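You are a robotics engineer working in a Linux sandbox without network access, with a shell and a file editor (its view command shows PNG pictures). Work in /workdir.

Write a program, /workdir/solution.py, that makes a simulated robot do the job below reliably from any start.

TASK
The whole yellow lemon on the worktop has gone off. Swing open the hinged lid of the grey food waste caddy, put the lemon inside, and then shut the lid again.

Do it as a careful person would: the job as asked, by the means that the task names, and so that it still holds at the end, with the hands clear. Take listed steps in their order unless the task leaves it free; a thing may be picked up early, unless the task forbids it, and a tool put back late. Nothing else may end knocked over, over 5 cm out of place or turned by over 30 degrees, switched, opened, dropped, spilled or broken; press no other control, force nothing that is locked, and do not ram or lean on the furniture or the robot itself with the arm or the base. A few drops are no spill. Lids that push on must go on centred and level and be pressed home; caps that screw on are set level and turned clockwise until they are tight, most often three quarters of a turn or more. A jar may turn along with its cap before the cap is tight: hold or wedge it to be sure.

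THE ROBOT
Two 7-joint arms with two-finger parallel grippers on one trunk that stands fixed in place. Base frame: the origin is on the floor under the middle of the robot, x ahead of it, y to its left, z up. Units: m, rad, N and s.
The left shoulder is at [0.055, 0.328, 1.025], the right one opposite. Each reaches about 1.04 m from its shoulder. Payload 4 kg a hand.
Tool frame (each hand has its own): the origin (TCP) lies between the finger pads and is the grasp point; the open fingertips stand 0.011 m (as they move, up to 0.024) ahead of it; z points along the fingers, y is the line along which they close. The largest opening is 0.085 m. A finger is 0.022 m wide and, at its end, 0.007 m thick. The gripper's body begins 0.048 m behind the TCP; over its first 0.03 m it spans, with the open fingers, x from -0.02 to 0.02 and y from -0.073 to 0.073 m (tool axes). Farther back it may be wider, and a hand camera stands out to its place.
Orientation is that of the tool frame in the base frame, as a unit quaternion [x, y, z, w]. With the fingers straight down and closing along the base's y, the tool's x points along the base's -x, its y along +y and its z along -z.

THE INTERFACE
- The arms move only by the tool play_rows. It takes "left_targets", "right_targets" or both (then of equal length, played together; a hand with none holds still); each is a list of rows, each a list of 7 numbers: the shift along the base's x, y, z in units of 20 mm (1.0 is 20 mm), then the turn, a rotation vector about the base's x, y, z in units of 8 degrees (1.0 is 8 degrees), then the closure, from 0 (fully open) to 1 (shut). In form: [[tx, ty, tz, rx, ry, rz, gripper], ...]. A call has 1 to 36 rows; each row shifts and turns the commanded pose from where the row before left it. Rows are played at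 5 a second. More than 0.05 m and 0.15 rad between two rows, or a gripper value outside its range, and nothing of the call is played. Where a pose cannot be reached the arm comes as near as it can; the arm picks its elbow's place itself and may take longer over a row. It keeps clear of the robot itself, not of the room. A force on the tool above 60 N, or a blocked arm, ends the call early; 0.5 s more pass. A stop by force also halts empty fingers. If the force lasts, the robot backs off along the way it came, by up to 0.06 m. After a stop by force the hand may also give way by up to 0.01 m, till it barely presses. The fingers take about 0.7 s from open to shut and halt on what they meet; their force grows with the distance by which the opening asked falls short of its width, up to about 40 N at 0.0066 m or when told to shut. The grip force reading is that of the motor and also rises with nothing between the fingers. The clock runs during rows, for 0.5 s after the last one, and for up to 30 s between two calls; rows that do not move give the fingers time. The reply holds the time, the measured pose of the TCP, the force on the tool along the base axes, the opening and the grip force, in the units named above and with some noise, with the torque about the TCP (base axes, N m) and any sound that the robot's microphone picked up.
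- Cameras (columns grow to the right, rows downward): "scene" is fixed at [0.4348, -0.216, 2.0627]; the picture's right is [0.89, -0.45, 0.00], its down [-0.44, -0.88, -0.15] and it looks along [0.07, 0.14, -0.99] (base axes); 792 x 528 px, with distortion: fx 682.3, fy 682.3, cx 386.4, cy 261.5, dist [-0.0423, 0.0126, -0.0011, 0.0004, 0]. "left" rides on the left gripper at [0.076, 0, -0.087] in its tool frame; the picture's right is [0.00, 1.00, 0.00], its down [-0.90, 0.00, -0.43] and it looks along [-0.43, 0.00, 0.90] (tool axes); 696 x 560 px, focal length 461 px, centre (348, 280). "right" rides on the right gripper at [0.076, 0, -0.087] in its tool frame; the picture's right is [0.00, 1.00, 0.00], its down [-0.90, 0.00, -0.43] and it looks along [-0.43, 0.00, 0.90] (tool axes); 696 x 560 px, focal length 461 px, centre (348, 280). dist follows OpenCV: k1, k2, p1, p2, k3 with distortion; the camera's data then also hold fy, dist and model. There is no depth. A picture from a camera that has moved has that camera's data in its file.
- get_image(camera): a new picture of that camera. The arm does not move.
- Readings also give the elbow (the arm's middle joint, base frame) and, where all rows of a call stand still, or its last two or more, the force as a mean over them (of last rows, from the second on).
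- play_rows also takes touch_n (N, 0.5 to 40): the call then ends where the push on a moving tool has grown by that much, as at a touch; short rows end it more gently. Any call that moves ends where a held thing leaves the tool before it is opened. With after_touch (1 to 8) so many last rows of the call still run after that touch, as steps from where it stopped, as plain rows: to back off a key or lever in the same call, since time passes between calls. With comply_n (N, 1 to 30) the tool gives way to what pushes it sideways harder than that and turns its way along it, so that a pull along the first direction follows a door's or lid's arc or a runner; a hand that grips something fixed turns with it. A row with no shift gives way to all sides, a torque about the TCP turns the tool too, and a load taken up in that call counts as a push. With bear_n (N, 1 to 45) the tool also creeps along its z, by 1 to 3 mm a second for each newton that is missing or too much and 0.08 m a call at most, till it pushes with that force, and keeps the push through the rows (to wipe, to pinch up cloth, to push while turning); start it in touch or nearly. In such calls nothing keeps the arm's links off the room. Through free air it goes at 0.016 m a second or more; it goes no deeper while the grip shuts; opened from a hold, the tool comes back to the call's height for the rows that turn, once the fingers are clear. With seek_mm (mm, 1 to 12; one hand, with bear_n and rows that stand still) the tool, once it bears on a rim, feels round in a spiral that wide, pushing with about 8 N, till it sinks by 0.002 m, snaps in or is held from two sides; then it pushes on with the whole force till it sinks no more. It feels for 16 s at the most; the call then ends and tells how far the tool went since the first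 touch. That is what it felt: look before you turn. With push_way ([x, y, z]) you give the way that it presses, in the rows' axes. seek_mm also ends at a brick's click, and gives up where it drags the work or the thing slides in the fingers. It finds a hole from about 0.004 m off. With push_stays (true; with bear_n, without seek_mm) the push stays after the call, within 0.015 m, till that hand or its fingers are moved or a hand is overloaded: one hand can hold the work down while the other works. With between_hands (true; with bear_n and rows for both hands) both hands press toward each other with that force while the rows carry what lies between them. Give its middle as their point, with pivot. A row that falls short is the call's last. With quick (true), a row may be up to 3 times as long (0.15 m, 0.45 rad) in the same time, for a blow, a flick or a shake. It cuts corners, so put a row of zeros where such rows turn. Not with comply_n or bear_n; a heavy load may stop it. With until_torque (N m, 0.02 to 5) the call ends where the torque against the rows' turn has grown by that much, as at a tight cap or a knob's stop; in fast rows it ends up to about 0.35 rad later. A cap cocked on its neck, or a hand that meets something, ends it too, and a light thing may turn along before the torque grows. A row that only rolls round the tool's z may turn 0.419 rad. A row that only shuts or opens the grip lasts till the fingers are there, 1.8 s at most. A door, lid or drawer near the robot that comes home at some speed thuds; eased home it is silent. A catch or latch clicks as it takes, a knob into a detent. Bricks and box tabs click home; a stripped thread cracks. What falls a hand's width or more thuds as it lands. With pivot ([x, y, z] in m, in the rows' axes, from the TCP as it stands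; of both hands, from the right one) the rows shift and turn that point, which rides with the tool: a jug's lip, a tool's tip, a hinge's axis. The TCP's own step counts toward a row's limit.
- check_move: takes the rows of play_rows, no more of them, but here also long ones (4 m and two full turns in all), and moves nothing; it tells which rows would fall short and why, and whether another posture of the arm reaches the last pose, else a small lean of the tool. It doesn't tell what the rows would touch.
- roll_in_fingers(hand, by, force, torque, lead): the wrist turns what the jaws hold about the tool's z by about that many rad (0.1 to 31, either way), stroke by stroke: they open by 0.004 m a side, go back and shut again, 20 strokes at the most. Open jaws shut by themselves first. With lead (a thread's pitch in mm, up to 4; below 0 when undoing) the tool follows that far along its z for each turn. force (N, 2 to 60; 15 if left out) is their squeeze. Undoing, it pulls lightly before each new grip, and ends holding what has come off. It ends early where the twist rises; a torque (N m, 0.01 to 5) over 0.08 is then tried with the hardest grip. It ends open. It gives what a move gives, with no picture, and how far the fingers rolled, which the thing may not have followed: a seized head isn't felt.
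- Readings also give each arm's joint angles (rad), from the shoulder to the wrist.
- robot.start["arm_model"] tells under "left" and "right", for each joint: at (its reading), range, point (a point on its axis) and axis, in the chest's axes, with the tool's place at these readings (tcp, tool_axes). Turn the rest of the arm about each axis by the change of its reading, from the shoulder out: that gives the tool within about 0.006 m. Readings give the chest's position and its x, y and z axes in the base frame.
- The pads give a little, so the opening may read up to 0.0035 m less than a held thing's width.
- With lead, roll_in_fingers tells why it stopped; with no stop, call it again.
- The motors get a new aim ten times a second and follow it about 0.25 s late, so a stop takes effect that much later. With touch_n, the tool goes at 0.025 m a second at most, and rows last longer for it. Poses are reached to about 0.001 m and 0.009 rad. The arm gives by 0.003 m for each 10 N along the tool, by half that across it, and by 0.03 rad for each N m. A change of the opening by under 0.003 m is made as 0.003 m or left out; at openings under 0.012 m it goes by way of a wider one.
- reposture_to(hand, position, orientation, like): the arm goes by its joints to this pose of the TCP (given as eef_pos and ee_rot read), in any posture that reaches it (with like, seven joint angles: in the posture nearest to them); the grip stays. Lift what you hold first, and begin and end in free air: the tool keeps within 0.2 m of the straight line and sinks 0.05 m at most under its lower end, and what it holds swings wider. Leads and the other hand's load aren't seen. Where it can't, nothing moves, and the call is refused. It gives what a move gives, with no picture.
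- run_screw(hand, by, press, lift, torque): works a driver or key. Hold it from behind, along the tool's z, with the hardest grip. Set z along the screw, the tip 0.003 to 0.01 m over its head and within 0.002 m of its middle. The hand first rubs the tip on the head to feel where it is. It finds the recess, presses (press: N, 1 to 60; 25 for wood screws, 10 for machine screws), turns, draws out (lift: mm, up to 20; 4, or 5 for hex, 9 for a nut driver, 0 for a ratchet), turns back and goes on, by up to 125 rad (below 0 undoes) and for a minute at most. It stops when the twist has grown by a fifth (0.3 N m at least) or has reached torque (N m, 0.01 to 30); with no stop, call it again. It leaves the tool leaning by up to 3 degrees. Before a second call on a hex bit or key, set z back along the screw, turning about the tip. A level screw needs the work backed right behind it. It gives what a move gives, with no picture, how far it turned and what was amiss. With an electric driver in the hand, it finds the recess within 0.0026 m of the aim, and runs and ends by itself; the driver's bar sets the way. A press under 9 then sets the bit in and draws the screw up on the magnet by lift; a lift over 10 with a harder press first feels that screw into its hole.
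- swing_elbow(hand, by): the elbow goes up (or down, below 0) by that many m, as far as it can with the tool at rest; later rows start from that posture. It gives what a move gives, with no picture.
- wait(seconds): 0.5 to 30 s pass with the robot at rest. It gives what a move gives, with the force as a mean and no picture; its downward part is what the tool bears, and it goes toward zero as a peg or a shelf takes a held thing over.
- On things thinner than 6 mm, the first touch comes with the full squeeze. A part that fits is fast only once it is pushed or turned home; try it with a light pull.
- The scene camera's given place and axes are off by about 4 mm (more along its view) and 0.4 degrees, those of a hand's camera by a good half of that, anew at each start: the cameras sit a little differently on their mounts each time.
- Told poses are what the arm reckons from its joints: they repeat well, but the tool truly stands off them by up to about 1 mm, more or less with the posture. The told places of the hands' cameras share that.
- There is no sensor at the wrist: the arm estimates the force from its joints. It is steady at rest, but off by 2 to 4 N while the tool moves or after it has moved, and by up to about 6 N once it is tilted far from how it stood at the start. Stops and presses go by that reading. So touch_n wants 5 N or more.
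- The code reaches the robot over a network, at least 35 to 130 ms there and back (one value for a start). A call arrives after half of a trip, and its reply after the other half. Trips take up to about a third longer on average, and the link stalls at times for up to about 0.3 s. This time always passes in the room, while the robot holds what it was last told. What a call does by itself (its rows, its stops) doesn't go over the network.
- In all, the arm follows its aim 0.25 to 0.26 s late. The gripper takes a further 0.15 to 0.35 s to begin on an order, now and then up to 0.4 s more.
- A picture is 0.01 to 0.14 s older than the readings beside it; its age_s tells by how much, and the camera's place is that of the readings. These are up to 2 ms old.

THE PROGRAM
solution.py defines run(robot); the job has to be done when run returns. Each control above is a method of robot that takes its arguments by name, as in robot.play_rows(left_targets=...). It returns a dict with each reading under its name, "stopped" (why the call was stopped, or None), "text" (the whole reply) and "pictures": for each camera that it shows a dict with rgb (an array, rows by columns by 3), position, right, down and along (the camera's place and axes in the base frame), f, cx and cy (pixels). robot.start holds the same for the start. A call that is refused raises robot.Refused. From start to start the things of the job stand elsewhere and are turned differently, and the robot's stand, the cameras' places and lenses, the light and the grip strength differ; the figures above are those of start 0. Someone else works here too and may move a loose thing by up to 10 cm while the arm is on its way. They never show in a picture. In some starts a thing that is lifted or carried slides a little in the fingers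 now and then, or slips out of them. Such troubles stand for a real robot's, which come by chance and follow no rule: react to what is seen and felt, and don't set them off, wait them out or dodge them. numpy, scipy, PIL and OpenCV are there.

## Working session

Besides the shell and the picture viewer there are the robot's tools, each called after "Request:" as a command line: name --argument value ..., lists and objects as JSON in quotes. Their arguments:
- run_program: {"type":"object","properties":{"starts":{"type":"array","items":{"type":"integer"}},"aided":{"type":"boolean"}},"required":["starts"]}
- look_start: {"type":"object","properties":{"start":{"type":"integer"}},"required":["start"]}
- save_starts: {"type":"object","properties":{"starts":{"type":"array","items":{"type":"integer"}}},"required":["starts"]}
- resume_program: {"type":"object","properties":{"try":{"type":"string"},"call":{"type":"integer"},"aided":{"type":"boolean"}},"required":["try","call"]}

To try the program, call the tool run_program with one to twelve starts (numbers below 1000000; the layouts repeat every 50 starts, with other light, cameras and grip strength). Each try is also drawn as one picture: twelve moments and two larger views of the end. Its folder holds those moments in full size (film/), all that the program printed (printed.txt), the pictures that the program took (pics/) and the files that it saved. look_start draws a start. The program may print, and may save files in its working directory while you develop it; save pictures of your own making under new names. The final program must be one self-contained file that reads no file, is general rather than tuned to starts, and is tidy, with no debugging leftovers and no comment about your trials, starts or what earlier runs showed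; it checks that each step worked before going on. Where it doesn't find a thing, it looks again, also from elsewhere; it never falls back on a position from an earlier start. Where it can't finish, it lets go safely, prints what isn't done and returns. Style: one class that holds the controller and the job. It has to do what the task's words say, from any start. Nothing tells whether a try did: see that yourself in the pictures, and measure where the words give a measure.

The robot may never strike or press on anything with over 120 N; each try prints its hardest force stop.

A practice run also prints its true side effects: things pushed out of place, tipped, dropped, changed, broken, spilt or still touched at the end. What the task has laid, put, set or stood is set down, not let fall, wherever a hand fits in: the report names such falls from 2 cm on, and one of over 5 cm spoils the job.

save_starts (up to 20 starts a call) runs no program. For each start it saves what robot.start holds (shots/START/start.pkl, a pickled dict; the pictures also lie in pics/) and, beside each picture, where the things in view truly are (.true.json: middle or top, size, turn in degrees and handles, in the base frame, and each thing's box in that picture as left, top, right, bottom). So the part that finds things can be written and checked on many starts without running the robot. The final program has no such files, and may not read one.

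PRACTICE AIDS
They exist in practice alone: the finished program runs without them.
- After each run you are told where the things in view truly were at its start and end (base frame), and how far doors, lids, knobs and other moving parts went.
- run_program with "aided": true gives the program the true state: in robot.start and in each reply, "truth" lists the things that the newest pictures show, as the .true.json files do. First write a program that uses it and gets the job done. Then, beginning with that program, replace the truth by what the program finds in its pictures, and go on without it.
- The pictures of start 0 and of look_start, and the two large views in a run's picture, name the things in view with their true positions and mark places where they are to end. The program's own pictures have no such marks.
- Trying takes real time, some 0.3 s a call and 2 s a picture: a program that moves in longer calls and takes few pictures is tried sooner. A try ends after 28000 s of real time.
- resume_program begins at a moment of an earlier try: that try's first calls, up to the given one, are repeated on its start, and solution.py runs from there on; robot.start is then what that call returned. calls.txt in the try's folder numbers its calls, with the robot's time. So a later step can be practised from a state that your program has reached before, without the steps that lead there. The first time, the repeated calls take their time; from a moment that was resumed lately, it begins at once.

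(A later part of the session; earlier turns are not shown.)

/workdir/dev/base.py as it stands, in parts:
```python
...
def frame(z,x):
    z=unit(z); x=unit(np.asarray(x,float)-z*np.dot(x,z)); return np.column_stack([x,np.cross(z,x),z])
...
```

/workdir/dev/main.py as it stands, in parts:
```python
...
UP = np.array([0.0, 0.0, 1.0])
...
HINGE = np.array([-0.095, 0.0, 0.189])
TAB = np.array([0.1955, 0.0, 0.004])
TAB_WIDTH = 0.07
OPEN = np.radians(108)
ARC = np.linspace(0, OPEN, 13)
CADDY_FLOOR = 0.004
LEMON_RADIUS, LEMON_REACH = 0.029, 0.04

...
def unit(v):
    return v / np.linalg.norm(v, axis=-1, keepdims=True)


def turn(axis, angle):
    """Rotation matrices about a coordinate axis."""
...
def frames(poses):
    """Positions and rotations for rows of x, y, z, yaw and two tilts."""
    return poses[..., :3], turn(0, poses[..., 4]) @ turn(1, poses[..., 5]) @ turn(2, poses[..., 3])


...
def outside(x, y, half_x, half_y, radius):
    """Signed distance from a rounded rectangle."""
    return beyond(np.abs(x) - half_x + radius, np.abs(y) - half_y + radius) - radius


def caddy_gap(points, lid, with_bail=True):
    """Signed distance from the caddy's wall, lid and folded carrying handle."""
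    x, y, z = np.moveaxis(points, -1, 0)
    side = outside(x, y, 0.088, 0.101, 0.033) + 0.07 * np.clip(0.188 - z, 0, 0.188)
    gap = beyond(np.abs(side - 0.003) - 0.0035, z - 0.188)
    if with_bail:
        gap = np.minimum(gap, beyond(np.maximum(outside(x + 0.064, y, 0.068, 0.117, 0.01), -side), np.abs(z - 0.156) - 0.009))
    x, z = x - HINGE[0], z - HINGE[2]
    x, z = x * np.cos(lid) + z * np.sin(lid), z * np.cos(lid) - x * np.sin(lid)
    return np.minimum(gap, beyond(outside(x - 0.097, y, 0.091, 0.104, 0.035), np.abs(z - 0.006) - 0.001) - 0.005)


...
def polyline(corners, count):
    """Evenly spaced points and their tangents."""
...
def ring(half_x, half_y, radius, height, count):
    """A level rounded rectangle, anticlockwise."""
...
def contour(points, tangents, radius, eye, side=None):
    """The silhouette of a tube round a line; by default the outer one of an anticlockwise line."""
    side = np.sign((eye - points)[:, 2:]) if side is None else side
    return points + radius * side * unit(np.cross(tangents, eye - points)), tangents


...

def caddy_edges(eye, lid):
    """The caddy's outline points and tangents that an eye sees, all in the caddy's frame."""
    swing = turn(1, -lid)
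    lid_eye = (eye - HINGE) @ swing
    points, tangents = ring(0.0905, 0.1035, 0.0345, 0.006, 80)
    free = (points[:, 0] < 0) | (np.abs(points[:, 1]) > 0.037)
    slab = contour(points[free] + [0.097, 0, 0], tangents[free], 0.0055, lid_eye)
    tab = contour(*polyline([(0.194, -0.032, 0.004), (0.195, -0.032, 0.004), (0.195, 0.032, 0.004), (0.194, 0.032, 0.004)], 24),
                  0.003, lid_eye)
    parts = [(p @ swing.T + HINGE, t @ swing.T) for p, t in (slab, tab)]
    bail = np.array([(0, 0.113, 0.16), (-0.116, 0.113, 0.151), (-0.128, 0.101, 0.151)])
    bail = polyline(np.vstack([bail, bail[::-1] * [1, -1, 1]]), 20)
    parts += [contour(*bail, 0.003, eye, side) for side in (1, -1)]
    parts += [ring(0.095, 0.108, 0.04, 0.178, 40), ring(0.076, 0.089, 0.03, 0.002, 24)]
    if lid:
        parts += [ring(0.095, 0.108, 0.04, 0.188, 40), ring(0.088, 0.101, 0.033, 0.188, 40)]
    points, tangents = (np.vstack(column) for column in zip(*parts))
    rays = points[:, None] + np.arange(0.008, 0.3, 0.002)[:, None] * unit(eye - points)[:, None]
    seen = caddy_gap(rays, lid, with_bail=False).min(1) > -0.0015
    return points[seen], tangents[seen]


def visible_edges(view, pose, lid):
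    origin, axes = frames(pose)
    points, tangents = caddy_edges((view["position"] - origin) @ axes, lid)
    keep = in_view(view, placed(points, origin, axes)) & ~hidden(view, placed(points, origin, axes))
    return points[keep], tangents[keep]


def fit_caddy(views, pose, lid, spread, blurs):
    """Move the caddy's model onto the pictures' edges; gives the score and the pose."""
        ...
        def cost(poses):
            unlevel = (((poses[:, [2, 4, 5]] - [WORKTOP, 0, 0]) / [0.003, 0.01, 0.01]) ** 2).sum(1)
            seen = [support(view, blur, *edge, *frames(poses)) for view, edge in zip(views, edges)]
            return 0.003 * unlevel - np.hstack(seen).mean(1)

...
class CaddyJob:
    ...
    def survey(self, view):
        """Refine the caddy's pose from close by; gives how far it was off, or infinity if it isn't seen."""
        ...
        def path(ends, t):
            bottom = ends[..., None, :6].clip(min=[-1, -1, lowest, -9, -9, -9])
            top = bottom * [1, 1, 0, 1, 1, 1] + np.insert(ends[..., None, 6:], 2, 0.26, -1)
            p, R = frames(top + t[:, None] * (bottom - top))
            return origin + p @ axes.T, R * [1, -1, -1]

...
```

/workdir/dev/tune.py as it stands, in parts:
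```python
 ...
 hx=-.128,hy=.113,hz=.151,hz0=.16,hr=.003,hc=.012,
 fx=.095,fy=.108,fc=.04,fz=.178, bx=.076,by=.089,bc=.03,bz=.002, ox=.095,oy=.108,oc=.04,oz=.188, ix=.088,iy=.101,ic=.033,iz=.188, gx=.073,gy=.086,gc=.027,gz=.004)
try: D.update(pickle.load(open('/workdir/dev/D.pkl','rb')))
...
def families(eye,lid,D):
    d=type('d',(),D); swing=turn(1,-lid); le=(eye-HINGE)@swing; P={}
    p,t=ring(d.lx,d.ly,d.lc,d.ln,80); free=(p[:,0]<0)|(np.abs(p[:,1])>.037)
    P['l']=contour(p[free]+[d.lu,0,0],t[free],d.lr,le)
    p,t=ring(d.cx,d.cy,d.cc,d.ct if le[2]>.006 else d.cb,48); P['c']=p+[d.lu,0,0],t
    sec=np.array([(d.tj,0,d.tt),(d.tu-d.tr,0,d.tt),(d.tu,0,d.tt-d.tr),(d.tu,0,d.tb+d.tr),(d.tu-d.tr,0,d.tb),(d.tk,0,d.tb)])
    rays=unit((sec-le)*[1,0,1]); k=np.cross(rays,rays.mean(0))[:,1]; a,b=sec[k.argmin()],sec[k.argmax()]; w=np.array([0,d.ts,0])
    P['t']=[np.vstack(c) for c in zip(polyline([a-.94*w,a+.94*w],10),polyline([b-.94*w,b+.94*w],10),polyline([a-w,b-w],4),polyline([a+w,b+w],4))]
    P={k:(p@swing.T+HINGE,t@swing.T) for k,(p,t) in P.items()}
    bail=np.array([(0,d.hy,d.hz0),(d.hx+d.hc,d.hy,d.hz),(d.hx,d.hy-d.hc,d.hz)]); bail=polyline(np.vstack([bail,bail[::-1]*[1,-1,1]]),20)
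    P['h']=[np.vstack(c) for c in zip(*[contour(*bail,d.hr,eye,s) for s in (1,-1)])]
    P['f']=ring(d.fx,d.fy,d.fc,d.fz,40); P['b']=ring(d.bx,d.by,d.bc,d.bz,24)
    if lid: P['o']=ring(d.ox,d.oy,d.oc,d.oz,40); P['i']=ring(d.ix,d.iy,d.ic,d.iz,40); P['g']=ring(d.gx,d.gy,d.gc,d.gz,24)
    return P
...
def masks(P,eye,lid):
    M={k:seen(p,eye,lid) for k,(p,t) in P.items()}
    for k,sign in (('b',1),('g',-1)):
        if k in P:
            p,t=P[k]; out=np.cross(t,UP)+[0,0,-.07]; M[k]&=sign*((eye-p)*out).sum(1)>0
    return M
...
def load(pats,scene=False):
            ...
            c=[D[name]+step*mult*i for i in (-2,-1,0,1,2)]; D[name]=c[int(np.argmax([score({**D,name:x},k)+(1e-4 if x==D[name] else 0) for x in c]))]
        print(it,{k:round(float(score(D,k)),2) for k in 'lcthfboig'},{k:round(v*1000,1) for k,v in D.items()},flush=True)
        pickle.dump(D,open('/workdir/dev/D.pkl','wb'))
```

```bash
cd /workdir && python3 - <<'EOF'
s=open('dev/tune.py').read()
s=s.replace(" bx=.076,by=.089,bc=.03,bz=.002,","").replace("; P['b']=ring(d.bx,d.by,d.bc,d.bz,24)","").replace("(('b',1),('g',-1))","(('g',-1),)").replace("'lcthfboig'","'lcthfoig'").replace("gx=.073,gy=.086,gc=.027","gx=.075,gy=.088,gc=.028")
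open('dev/tune.py','w').write(s)
EOF
rm -f dev/D.pkl; time timeout 570 python3 dev/tune.py '014*' '015*'
```

```text
54
0 {'l': 0.51, 'c': 0.52, 't': 0.46, 'h': 0.61, 'f': 0.6, 'o': 0.69, 'i': 0.63, 'g': 0.45} {'lu': 96.0, 'lx': 90.5, 'ly': 103.5, 'lc': 34.5, 'ln': 6.0, 'lr': 5.5, 'cx': 92.0, 'cy': 105.0, 'cc': 34.0, 'ct': 12.0, 'cb': 0.0, 'tj': 190.0, 'tk': 191.0, 'tu': 197.0, 'tt': 6.0, 'tb': 2.0, 'tr': 1.2, 'ts': 35.0, 'hx': -126.0, 'hy': 115.0, 'hz': 153.0, 'hz0': 162.0, 'hr': 3.0, 'hc': 8.0, 'fx': 95.0, 'fy': 109.0, 'fc': 48.0, 'fz': 180.0, 'ox': 94.0, 'oy': 107.0, 'oc': 40.0, 'oz': 188.0, 'ix': 87.0, 'iy': 99.0, 'ic': 33.0, 'iz': 188.0, 'gx': 73.0, 'gy': 86.0, 'gc': 32.0, 'gz': 6.0}
1 {'l': 0.55, 'c': 0.56, 't': 0.54, 'h': 0.63, 'f': 0.59, 'o': 0.71, 'i': 0.64, 'g': 0.47} {'lu': 96.0, 'lx': 90.5, 'ly': 103.5, 'lc': 34.5, 'ln': 6.0, 'lr': 5.5, 'cx': 92.0, 'cy': 105.0, 'cc': 34.0, 'ct': 12.0, 'cb': 0.0, 'tj': 190.0, 'tk': 190.3, 'tu': 197.0, 'tt': 6.0, 'tb': 2.7, 'tr': 1.2, 'ts': 35.0, 'hx': -126.7, 'hy': 115.0, 'hz': 152.3, 'hz0': 162.7, 'hr': 3.0, 'hc': 10.8, 'fx': 96.4, 'fy': 109.7, 'fc': 42.4, 'fz': 181.4, 'ox': 94.0, 'oy': 107.0, 'oc': 40.0, 'oz': 188.0, 'ix': 87.0, 'iy': 99.0, 'ic': 33.0, 'iz': 188.0, 'gx': 71.6, 'gy': 86.0, 'gc': 29.2, 'gz': 7.4}
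2 {'l': 0.53, 'c': 0.51, 't': 0.51, 'h': 0.61, 'f': 0.53, 'o': 0.69, 'i': 0.62, 'g': 0.43} {'lu': 96.0, 'lx': 90.5, 'ly': 103.5, 'lc': 34.5, 'ln': 6.0, 'lr': 5.5, 'cx': 92.0, 'cy': 105.5, 'cc': 34.0, 'ct': 12.0, 'cb': 0.0, 'tj': 190.0, 'tk': 190.3, 'tu': 197.0, 'tt': 6.0, 'tb': 2.7, 'tr': 1.2, 'ts': 35.0, 'hx': -126.7, 'hy': 115.0, 'hz': 152.3, 'hz0': 163.7, 'hr': 3.0, 'hc': 10.8, 'fx': 96.4, 'fy': 109.7, 'fc': 40.4, 'fz': 182.4, 'ox': 94.0, 'oy': 107.0, 'oc': 40.0, 'oz': 188.0, 'ix': 87.0, 'iy': 99.5, 'ic': 33.0, 'iz': 187.5, 'gx': 71.6, 'gy': 86.0, 'gc': 29.2, 'gz': 7.4}
3 {'l': 0.51, 'c': 0.47, 't': 0.5, 'h': 0.59, 'f': 0.54, 'o': 0.66, 'i': 0.6, 'g': 0.4} {'lu': 96.0, 'lx': 90.5, 'ly': 103.5, 'lc': 34.5, 'ln': 6.0, 'lr': 5.5, 'cx': 92.0, 'cy': 105.5, 'cc': 34.0, 'ct': 12.0, 'cb': 0.0, 'tj': 190.0, 'tk': 190.3, 'tu': 197.0, 'tt': 6.0, 'tb': 2.7, 'tr': 1.2, 'ts': 35.0, 'hx': -126.7, 'hy': 115.3, 'hz': 151.7, 'hz0': 164.3, 'hr': 3.0, 'hc': 10.8, 'fx': 96.4, 'fy': 109.4, 'fc': 40.4, 'fz': 183.0, 'ox': 94.0, 'oy': 107.0, 'oc': 40.0, 'oz': 188.0, 'ix': 87.3, 'iy': 99.8, 'ic': 33.0, 'iz': 187.2, 'gx': 71.6, 'gy': 85.7, 'gc': 29.2, 'gz': 7.7}
4 {'l': 0.51, 'c': 0.48, 't': 0.49, 'h': 0.61, 'f': 0.55, 'o': 0.67, 'i': 0.61, 'g': 0.4} {'lu': 95.8, 'lx': 90.5, 'ly': 103.5, 'lc': 34.5, 'ln': 6.0, 'lr': 5.5, 'cx': 92.2, 'cy': 105.5, 'cc': 34.0, 'ct': 12.0, 'cb': 0.2, 'tj': 190.0, 'tk': 190.3, 'tu': 197.0, 'tt': 6.0, 'tb': 2.7, 'tr': 1.2, 'ts': 35.0, 'hx': -126.5, 'hy': 115.7, 'hz': 151.3, 'hz0': 164.7, 'hr': 3.0, 'hc': 10.8, 'fx': 96.4, 'fy': 109.4, 'fc': 40.4, 'fz': 183.4, 'ox': 94.2, 'oy': 107.0, 'oc': 40.0, 'oz': 187.8, 'ix': 87.3, 'iy': 99.8, 'ic': 33.0, 'iz': 187.2, 'gx': 71.4, 'gy': 85.5, 'gc': 29.2, 'gz': 8.1}
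real	0m36.365s
user	0m35.128s
sys	0m1.366s
```

```bash
cd /workdir && python3 - <<'EOF'
s=open('dev/main.py').read()
i=s.index('def caddy_edges'); j=s.index('def visible_edges')
s=s[:i]+'''def tab_edges(eye):
    """The outline of the tab as an eye sees it, all in the lid's frame."""
    rays = unit((TAB_SECTION - eye) * [1, 0, 1])
    bearings = np.cross(rays, rays.mean(0))[:, 1]
    a, b, half = TAB_SECTION[bearings.argmin()], TAB_SECTION[bearings.argmax()], np.array([0, TAB_WIDTH / 2, 0])
    return [polyline([a - half, a + half], 10), polyline([b - half, b + half], 10),
            polyline([a - half, b - half], 4), polyline([a + half, b + half], 4)]


def caddy_edges(eye, lid):
    """The caddy's outline points and tangents that an eye sees, all in the caddy's frame."""
    swing = turn(1, -lid)
    lid_eye = (eye - HINGE) @ swing
    points, tangents = ring(0.0905, 0.1035, 0.0345, 0.006, 80)
    free = (points[:, 0] < 0) | (np.abs(points[:, 1]) > 0.037)
    slab = contour(points[free] + [0.096, 0, 0], tangents[free], 0.0055, lid_eye)
    points, tangents = ring(0.092, 0.105, 0.035, 0.012 if lid_eye[2] > 0.006 else 0.0, 48)
    face = points + [0.096, 0, 0], tangents
    parts = [(p @ swing.T + HINGE, t @ swing.T) for p, t in [slab, face] + tab_edges(lid_eye)]
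    bail = np.array([(0, 0.115, 0.164), (-0.116, 0.115, 0.152), (-0.127, 0.104, 0.152)])
    bail = polyline(np.vstack([bail, bail[::-1] * [1, -1, 1]]), 20)
    parts += [contour(*bail, 0.003, eye, side) for side in (1, -1)]
    parts.append(contour(*ring(0.092, 0.105, 0.037, 0.184, 40), 0.0038, eye))
    if lid:
        parts += [ring(0.094, 0.107, 0.04, 0.188, 40), ring(0.087, 0.1, 0.033, 0.188, 40), ring(0.072, 0.086, 0.029, 0.007, 24)]
    points, tangents = (np.vstack(column) for column in zip(*parts))
    rays = points[:, None] + np.arange(0.008, 0.3, 0.002)[:, None] * unit(eye - points)[:, None]
    seen = caddy_gap(rays, lid, with_bail=False).min(1) > -0.0015
    return points[seen], tangents[seen]


'''+s[j:]
s=s.replace('''TAB = np.array([0.1955, 0.0, 0.004])
''','''TAB = np.array([0.1955, 0.0, 0.004])
TAB_SECTION = np.array([(190, 0, 6.5), (196, 0, 6.5), (197.5, 0, 5), (197.5, 0, 3), (196, 0, 1.8), (190, 0, 1.8)]) / 1000
''')
s=s.replace("outside(x - 0.097, y, 0.091, 0.104, 0.035)","outside(x - 0.096, y, 0.091, 0.104, 0.035)")
s=s.replace("/ [0.003, 0.01, 0.01]) ** 2).sum(1)","/ PRIOR) ** 2).sum(1)").replace("LEMON_RADIUS, LEMON_REACH =","PRIOR = np.array([0.001, 0.004, 0.004])\nLEMON_RADIUS, LEMON_REACH =")
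open('dev/main.py','w').write(s)
EOF
cat > dev/ev.py <<'EOF'
import sys; sys.path.insert(0,'/workdir/dev')
from tune import *
def taberr(p,tp,lid):
    f=lambda q:(lambda o,A:o+A@(HINGE+turn(1,-lid)@TAB))(*frames(q))
    return np.r_[(f(p)-f(tp))@frames(tp)[1]@turn(1,-lid),((p-tp)[3]+np.pi)%(2*np.pi)-np.pi]*1000
class J(CaddyJob):
    def __init__(s): pass
if __name__=='__main__':
    E=load(sys.argv[1:]); rng=np.random.default_rng(1); R=[];JJ=[]
    for i,e in enumerate(E):
        j=J(); j.lid=e['lid']; row=[]
        for k in range(3):
            a=rng.uniform(0,7); j.caddy=np.r_[e['tp'][:2]+.016*np.array([np.cos(a),np.sin(a)]),.9,e['tp'][3]+rng.normal(0,.025),0,0]
            off=j.survey(e['view']); row.append(taberr(j.caddy,e['tp'],e['lid']))
        row=np.array(row); d=np.linalg.norm(e['view']['position']-e['tp'][:3]-.19*UP)
        print(e['run'],'%5.1f'%e['t'],e['why'][:6],int(np.degrees(e['lid'])),'sc %.2f'%fit_caddy([e['view']],j.caddy,e['lid'],.0001,(1.2,))[0],*np.round(row,1),'BAD' if abs(row[:,:3]).max()>5 else '')
        if e['why']=='swing_once' and i and E[i-1]['why']=='swing_once' and 0<e['t']-E[i-1]['t']<3:
            j.caddy=e['tp']+[.004,.003,0,.01,0,0]; j.survey(E[i-1]['view']); _,p=fit_caddy([E[i-1]['view'],e['view']],j.caddy,e['lid'],.002,(2.5,1.2))
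            JJ.append(taberr(p,e['tp'],e['lid'])); print('      joint',np.round(JJ[-1],1))
    print(np.mean(JJ,0),np.std(JJ,0),np.abs(JJ).max(0))
EOF
time python3 dev/ev.py '014*' '015*'
```

```text
014_start0  29.9 survey 0 sc 0.46 [-0.9  0.5 -0.1 16.6] [-1.   0.4 -0.4 17.1] [-0.9  0.3  0.4 15.2] 
014_start0  31.9 survey 0 sc 0.42 [  8.9 -11.8  -0.   14.5] [-1.6  0.3 -0.3 -4.6] [-1.8  0.3 -0.   4.3] BAD
014_start0  52.6 survey 108 sc 0.55 [-0.5 -0.   0.5  3.4] [-0.3  0.3 -0.1  4.8] [-0.2 -0.   0.5  4.5] 
014_start0  68.7 spot_l 108 sc 0.00 [-2.9 13.9 -8.8 -6.4] [ -0.4 -14.9  -0.9  -6.9] [ 4.7 -0.5 14.9 25.2] BAD
014_start0  70.2 spot_l 108 sc 0.00 [ -5.    7.  -15.3 -47.2] [  4.8  -1.1  15.1 -10.6] [ -4.    8.7 -12.1   5.4] BAD
014_start0  82.6 survey 108 sc 0.52 [-0.3 -1.3 -1.1  4.8] [-0.5 -1.9 -0.   7.1] [-0.5 -1.7 -0.   5.1] 
014_start0 106.1 survey 108 sc 0.54 [ 0.7  1.2 -0.2 -1.9] [ 0.8  0.8 -0.2 -3. ] [ 0.6  0.9  0.2 -2.5] 
014_start0 115.9 sees_l 108 sc 0.00 [ -1.2  19.3  -3.4 -23.6] [ 4.9  0.4 15.3  2.4] [ -0.5 -14.   -1.1 -12.7] BAD
014_start0 122.4 sees_l 108 sc 0.57 [ 0.4  1.2  0.1 -0. ] [0.4 1.  0.3 0.7] [0.3 0.8 0.5 0.5] 
014_start0 138.3 survey 108 sc 0.58 [-0.4 -0.9  0.1  4.3] [-0.7 -1.2  0.1  4.5] [-0.3 -0.8  0.1  4.9] 
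014_start0 140.6 survey 108 sc 0.55 [-0.6  0.2 -0.1  4.2] [-0.7  0.2 -0.1  4.3] [-0.7  0.2 -0.1  4.4] 
014_start0 161.5 survey 0 sc 0.46 [ 0.3 -0.3 -1.5 -0.6] [-1.6 -0.  -1.2 18.5] [-1.6  0.  -2.  17.1] 
015_start1  28.9 swing_ 0 sc 0.41 [-1.   1.7 -1.3 16.7] [-2.4  1.5  1.1 24.4] [-3.6  1.6 -0.1  9.4] 
015_start1  30.9 swing_ 0 sc 0.42 [-0.7  1.2  0.1 13.5] [-1.5  1.2 -1.5  8.3] [-0.4  1.4  1.   7.7] 
      joint [-0.7  1.1 -0.  17.1]
015_start1  56.8 swing_ 0 sc 0.44 [ -2.5   0.6  -0.7 -14.7] [ -2.5   0.9  -0.7 -13.9] [ -2.5   0.7  -0.7 -14.4] 
015_start1  58.7 swing_ 0 sc 0.25 [-0.4  0.3  0.3 -1. ] [-0.5  0.4  0.1 -1.7] [ -5.4 -20.8  -0.  -56.3] BAD
      joint [ -2.2   0.4   0.2 -10.9]
015_start1 132.9 put_in 108 sc 0.57 [-1.2  0.5  0.5 -1. ] [-1.2  0.5  0.4 -2.2] [-1.2  0.3  0.3 -2.3] 
015_start1 154.1 put_in 108 sc 0.57 [-0.8  0.2  1.   3.8] [-0.8  0.4  1.4  9.2] [-0.8  0.1  0.9  2.3] 
015_start1 163.1 swing_ 108 sc 0.53 [-1.2  0.9  2.4 -0.3] [-1.1  1.   2.4 -1. ] [-1.2  0.9  2.5 -1.5] 
015_start1 165.0 swing_ 108 sc 0.46 [ 1.3 -0.   2.5  2.3] [  0.3 -13.1   0.2 -33.4] [ -0.8 -12.9  -2.1 -11.9] BAD
      joint [-1.2  0.6  2.3  4.5]
015_start1 193.6 swing_ 108 sc 0.50 [-4.6  6.2 -9.8 48. ] [-1.   1.   2.7  1. ] [-0.6  0.7  4.  -5.9] BAD
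015_start1 195.6 swing_ 108 sc 0.47 [ 2.7 -6.3  5.1 36.8] [ 3.6 -6.9  6.8 25.4] [-1.9 -0.6 -4.2 44.1] BAD
      joint [-1.1  0.7  2.3  9.9]
015_start1 223.7 swing_ 108 sc 0.49 [-1.   0.5  3.5 -7.1] [ -1.7   1.6   1.7 -11.4] [ -0.1  -0.1   6.6 -25.4] BAD
015_start1 225.5 swing_ 108 sc 0.52 [  1.3 -15.2   2.2  -4.5] [ -0.7 -22.5  -1.9  45.3] [ 1.3  0.1  2.6 -5.2] BAD
      joint [-1.4  0.6  1.9 14.4]
015_start1 254.5 swing_ 108 sc 0.70 [ 1.1  2.2  0.1 -2.9] [ 0.3  1.2  1.  -2. ] [-0.3  0.8  2.1 -9.1] 
015_start1 256.5 swing_ 108 sc 0.60 [ 0.5  0.3  2.2 -0.4] [ 0.   2.4 -0.2  5.3] [-0.1  2.3 -0.1  4.8] 
      joint [ 0.2  1.9 -0.4  7.6]
015_start1 291.5 swing_ 108 sc 0.69 [-0.3  1.7 -1.   7.5] [ 0.5  1.5 -0.4 -0.9] [-0.4  0.2  1.7 -3.3] 
015_start1 293.5 swing_ 108 sc 0.63 [ 1.   1.2  1.  -4. ] [ 1.5  1.6  0.4 -2.5] [ 0.7  1.   1.5 -3.6] 
      joint [-0.3  0.   1.8 -4.2]
015_start1 326.8 swing_ 108 sc 0.67 [-0.5  0.7  1.8 -2.8] [-0.2  0.7  1.9 -5.2] [ 0.2  1.   1.2 -4.2] 
015_start1 328.7 swing_ 108 sc 0.64 [ 1.2  1.8  0.5 -2.8] [ 1.1  1.7  0.7 -4.4] [ 1.1  1.7  0.7 -3. ] 
      joint [ 0.2  0.6  1.6 -3.1]
015_start2  31.2 swing_ 0 sc 0.52 [0.2 0.  0.1 4.1] [-0.  -0.   0.3  6.7] [-0.1 -0.1  0.4  3.3] 
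015_start2  33.2 swing_ 0 sc 0.33 [  2.5   0.8  -0.5 -10.5] [ -8.4 -13.2  -0.    4.2] [ 2.9  4.9 -1.2 27.1] BAD
      joint [-0.3  0.   0.8  5.8]
015_start2  53.8 swing_ 108 sc 0.48 [-1.7  0.1  0.9  2.9] [-1.8  0.1  0.7  2.2] [0.4 0.2 0.3 1.5] 
015_start2  93.9 put_in 108 sc 0.57 [-1.3 -0.9  0.9  3.2] [-0.2  5.4  0.6 17.8] [-1.2 -0.9  0.7  3.4] BAD
015_start2 114.7 put_in 108 sc 0.60 [-0.6 -1.   0.3  6.1] [-0.6 -0.9  0.2  6. ] [-0.6 -0.9  0.3  6.2] 
015_start2 123.1 swing_ 108 sc 0.55 [-0.1 -0.5 -1.3 -0.3] [ 0.1 -0.4 -1.2 -0.6] [ 0.3 -0.5 -1.2  0. ] 
015_start2 125.2 swing_ 108 sc 0.53 [ 0.2  0.1 -0.5  0.4] [-0.2  0.  -0.7  0.7] [ 0.1  0.  -0.5  1.1] 
      joint [ 0.3 -0.2 -1.   0.5]
015_start2 148.2 swing_ 0 sc 0.42 [ 1.2  0.3 -0.7  1.5] [ 1.   1.  -1.9  1.4] [ 1.2  0.4 -0.6  2. ] 
015_start26  30.4 swing_ 0 sc 0.22 [ 2.9  0.  -2.7 16.4] [ 10.9  11.4  -3.3 202.8] [  1.5 -21.   -2.7 -50.5] BAD
015_start26  32.8 swing_ 0 sc 0.44 [ 17.   21.6  -2.4 -27.9] [ 16.9  21.2  -2.8 -30.2] [ 10.7  27.2  -2.4 -47.4] BAD
      joint [ 2.  -0.4 -1.8 10.7]
015_start26  54.0 swing_ 108 sc 0.58 [-0.6  1.1 -1.3 -1.6] [-0.6  1.2 -1.5 -1.1] [-0.7  0.9 -1.4 -1.6] 
015_start26  86.8 put_in 108 sc 0.57 [-0.5 -1.5 -2.4  0.6] [-0.4 -2.1 -2.6  2. ] [-0.5 -1.6 -2.3  0.6] 
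015_start26 106.7 put_in 108 sc 0.52 [-0.7 -1.3 -0.5 -2.4] [-1.1 -0.9  0.4 -3. ] [-1.1 -1.3  0.1 -2. ] 
015_start26 124.8 swing_ 108 sc 0.34 [-0.3 -0.6 -1.1  1. ] [ -8.2   1.6 -23.5  -7.1] [ -8.1   1.7 -23.5  -8.1] BAD
015_start26 127.0 swing_ 108 sc 0.59 [-1.2 -0.2 -1.3  1. ] [-1.4  0.1 -1.4  0.7] [-1.  -0.3 -1.4  1.8] 
      joint [-0.9 -0.8 -1.2  1.7]
015_start26 149.5 swing_ 0 sc 0.35 [14.1  8.4 -0.   8.3] [ 0.1  0.7 -0.1  6.4] [ 0.1  0.6 -0.2  6.3] BAD
015_start3  28.6 swing_ 0 sc 0.53 [-2.5 -0.9  1.7 -1.2] [-2.7 -1.1  1.7  0.3] [-2.5 -0.8  2.  -0.1] 
015_start3  30.8 swing_ 0 sc 0.45 [-2.9 -0.7  1.4  5.5] [-2.  -0.9  2.5 -4.5] [-0.9 -0.4  2.4  3.1] 
      joint [-2.3 -0.8  2.3 -1.9]
015_start3  51.1 swing_ 108 sc 0.49 [ 0.4 -2.8  0.5  3.2] [ 0.5 -2.4  0.4  3.1] [ 0.4 -2.7  0.6  3.3] 
015_start3  83.2 put_in 108 sc 0.52 [-0.5 -0.7  0.4  3.9] [-0.5 -0.7  0.5  4.3] [-0.6 -1.   0.7  3.7] 
015_start3 103.5 put_in 108 sc 0.51 [-0.2 -0.7  0.3  3. ] [-0.1 -1.2  0.   3.2] [-0.2 -0.8  0.4  2.9] 
015_start3 122.3 swing_ 108 sc 0.49 [ 0.5 -1.8 -0.4  1.3] [ 0.6 -1.9 -0.5  1.7] [ 0.3 -1.9 -0.4  1.5] 
015_start3 124.5 swing_ 108 sc 0.50 [-1.2 10.7  1.3  1.9] [-0.1 -1.8  0.3  0.1] [ 0.8 -1.9 -0.4  5.1] BAD
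      joint [ 0.  -2.1  0.1  3.1]
015_start3 145.8 swing_ 0 sc 0.52 [-0.7 -1.5  1.  -0.9] [-0.6 -1.5  1.2 -2.2] [-2.6 -1.3  2.2  1.3] 
[-0.546  0.121  0.651  3.928] [1.065 0.93  1.363 7.413] [ 2.282  2.088  2.342 17.081]
real	0m27.844s
user	0m25.723s
sys	0m2.176s
```

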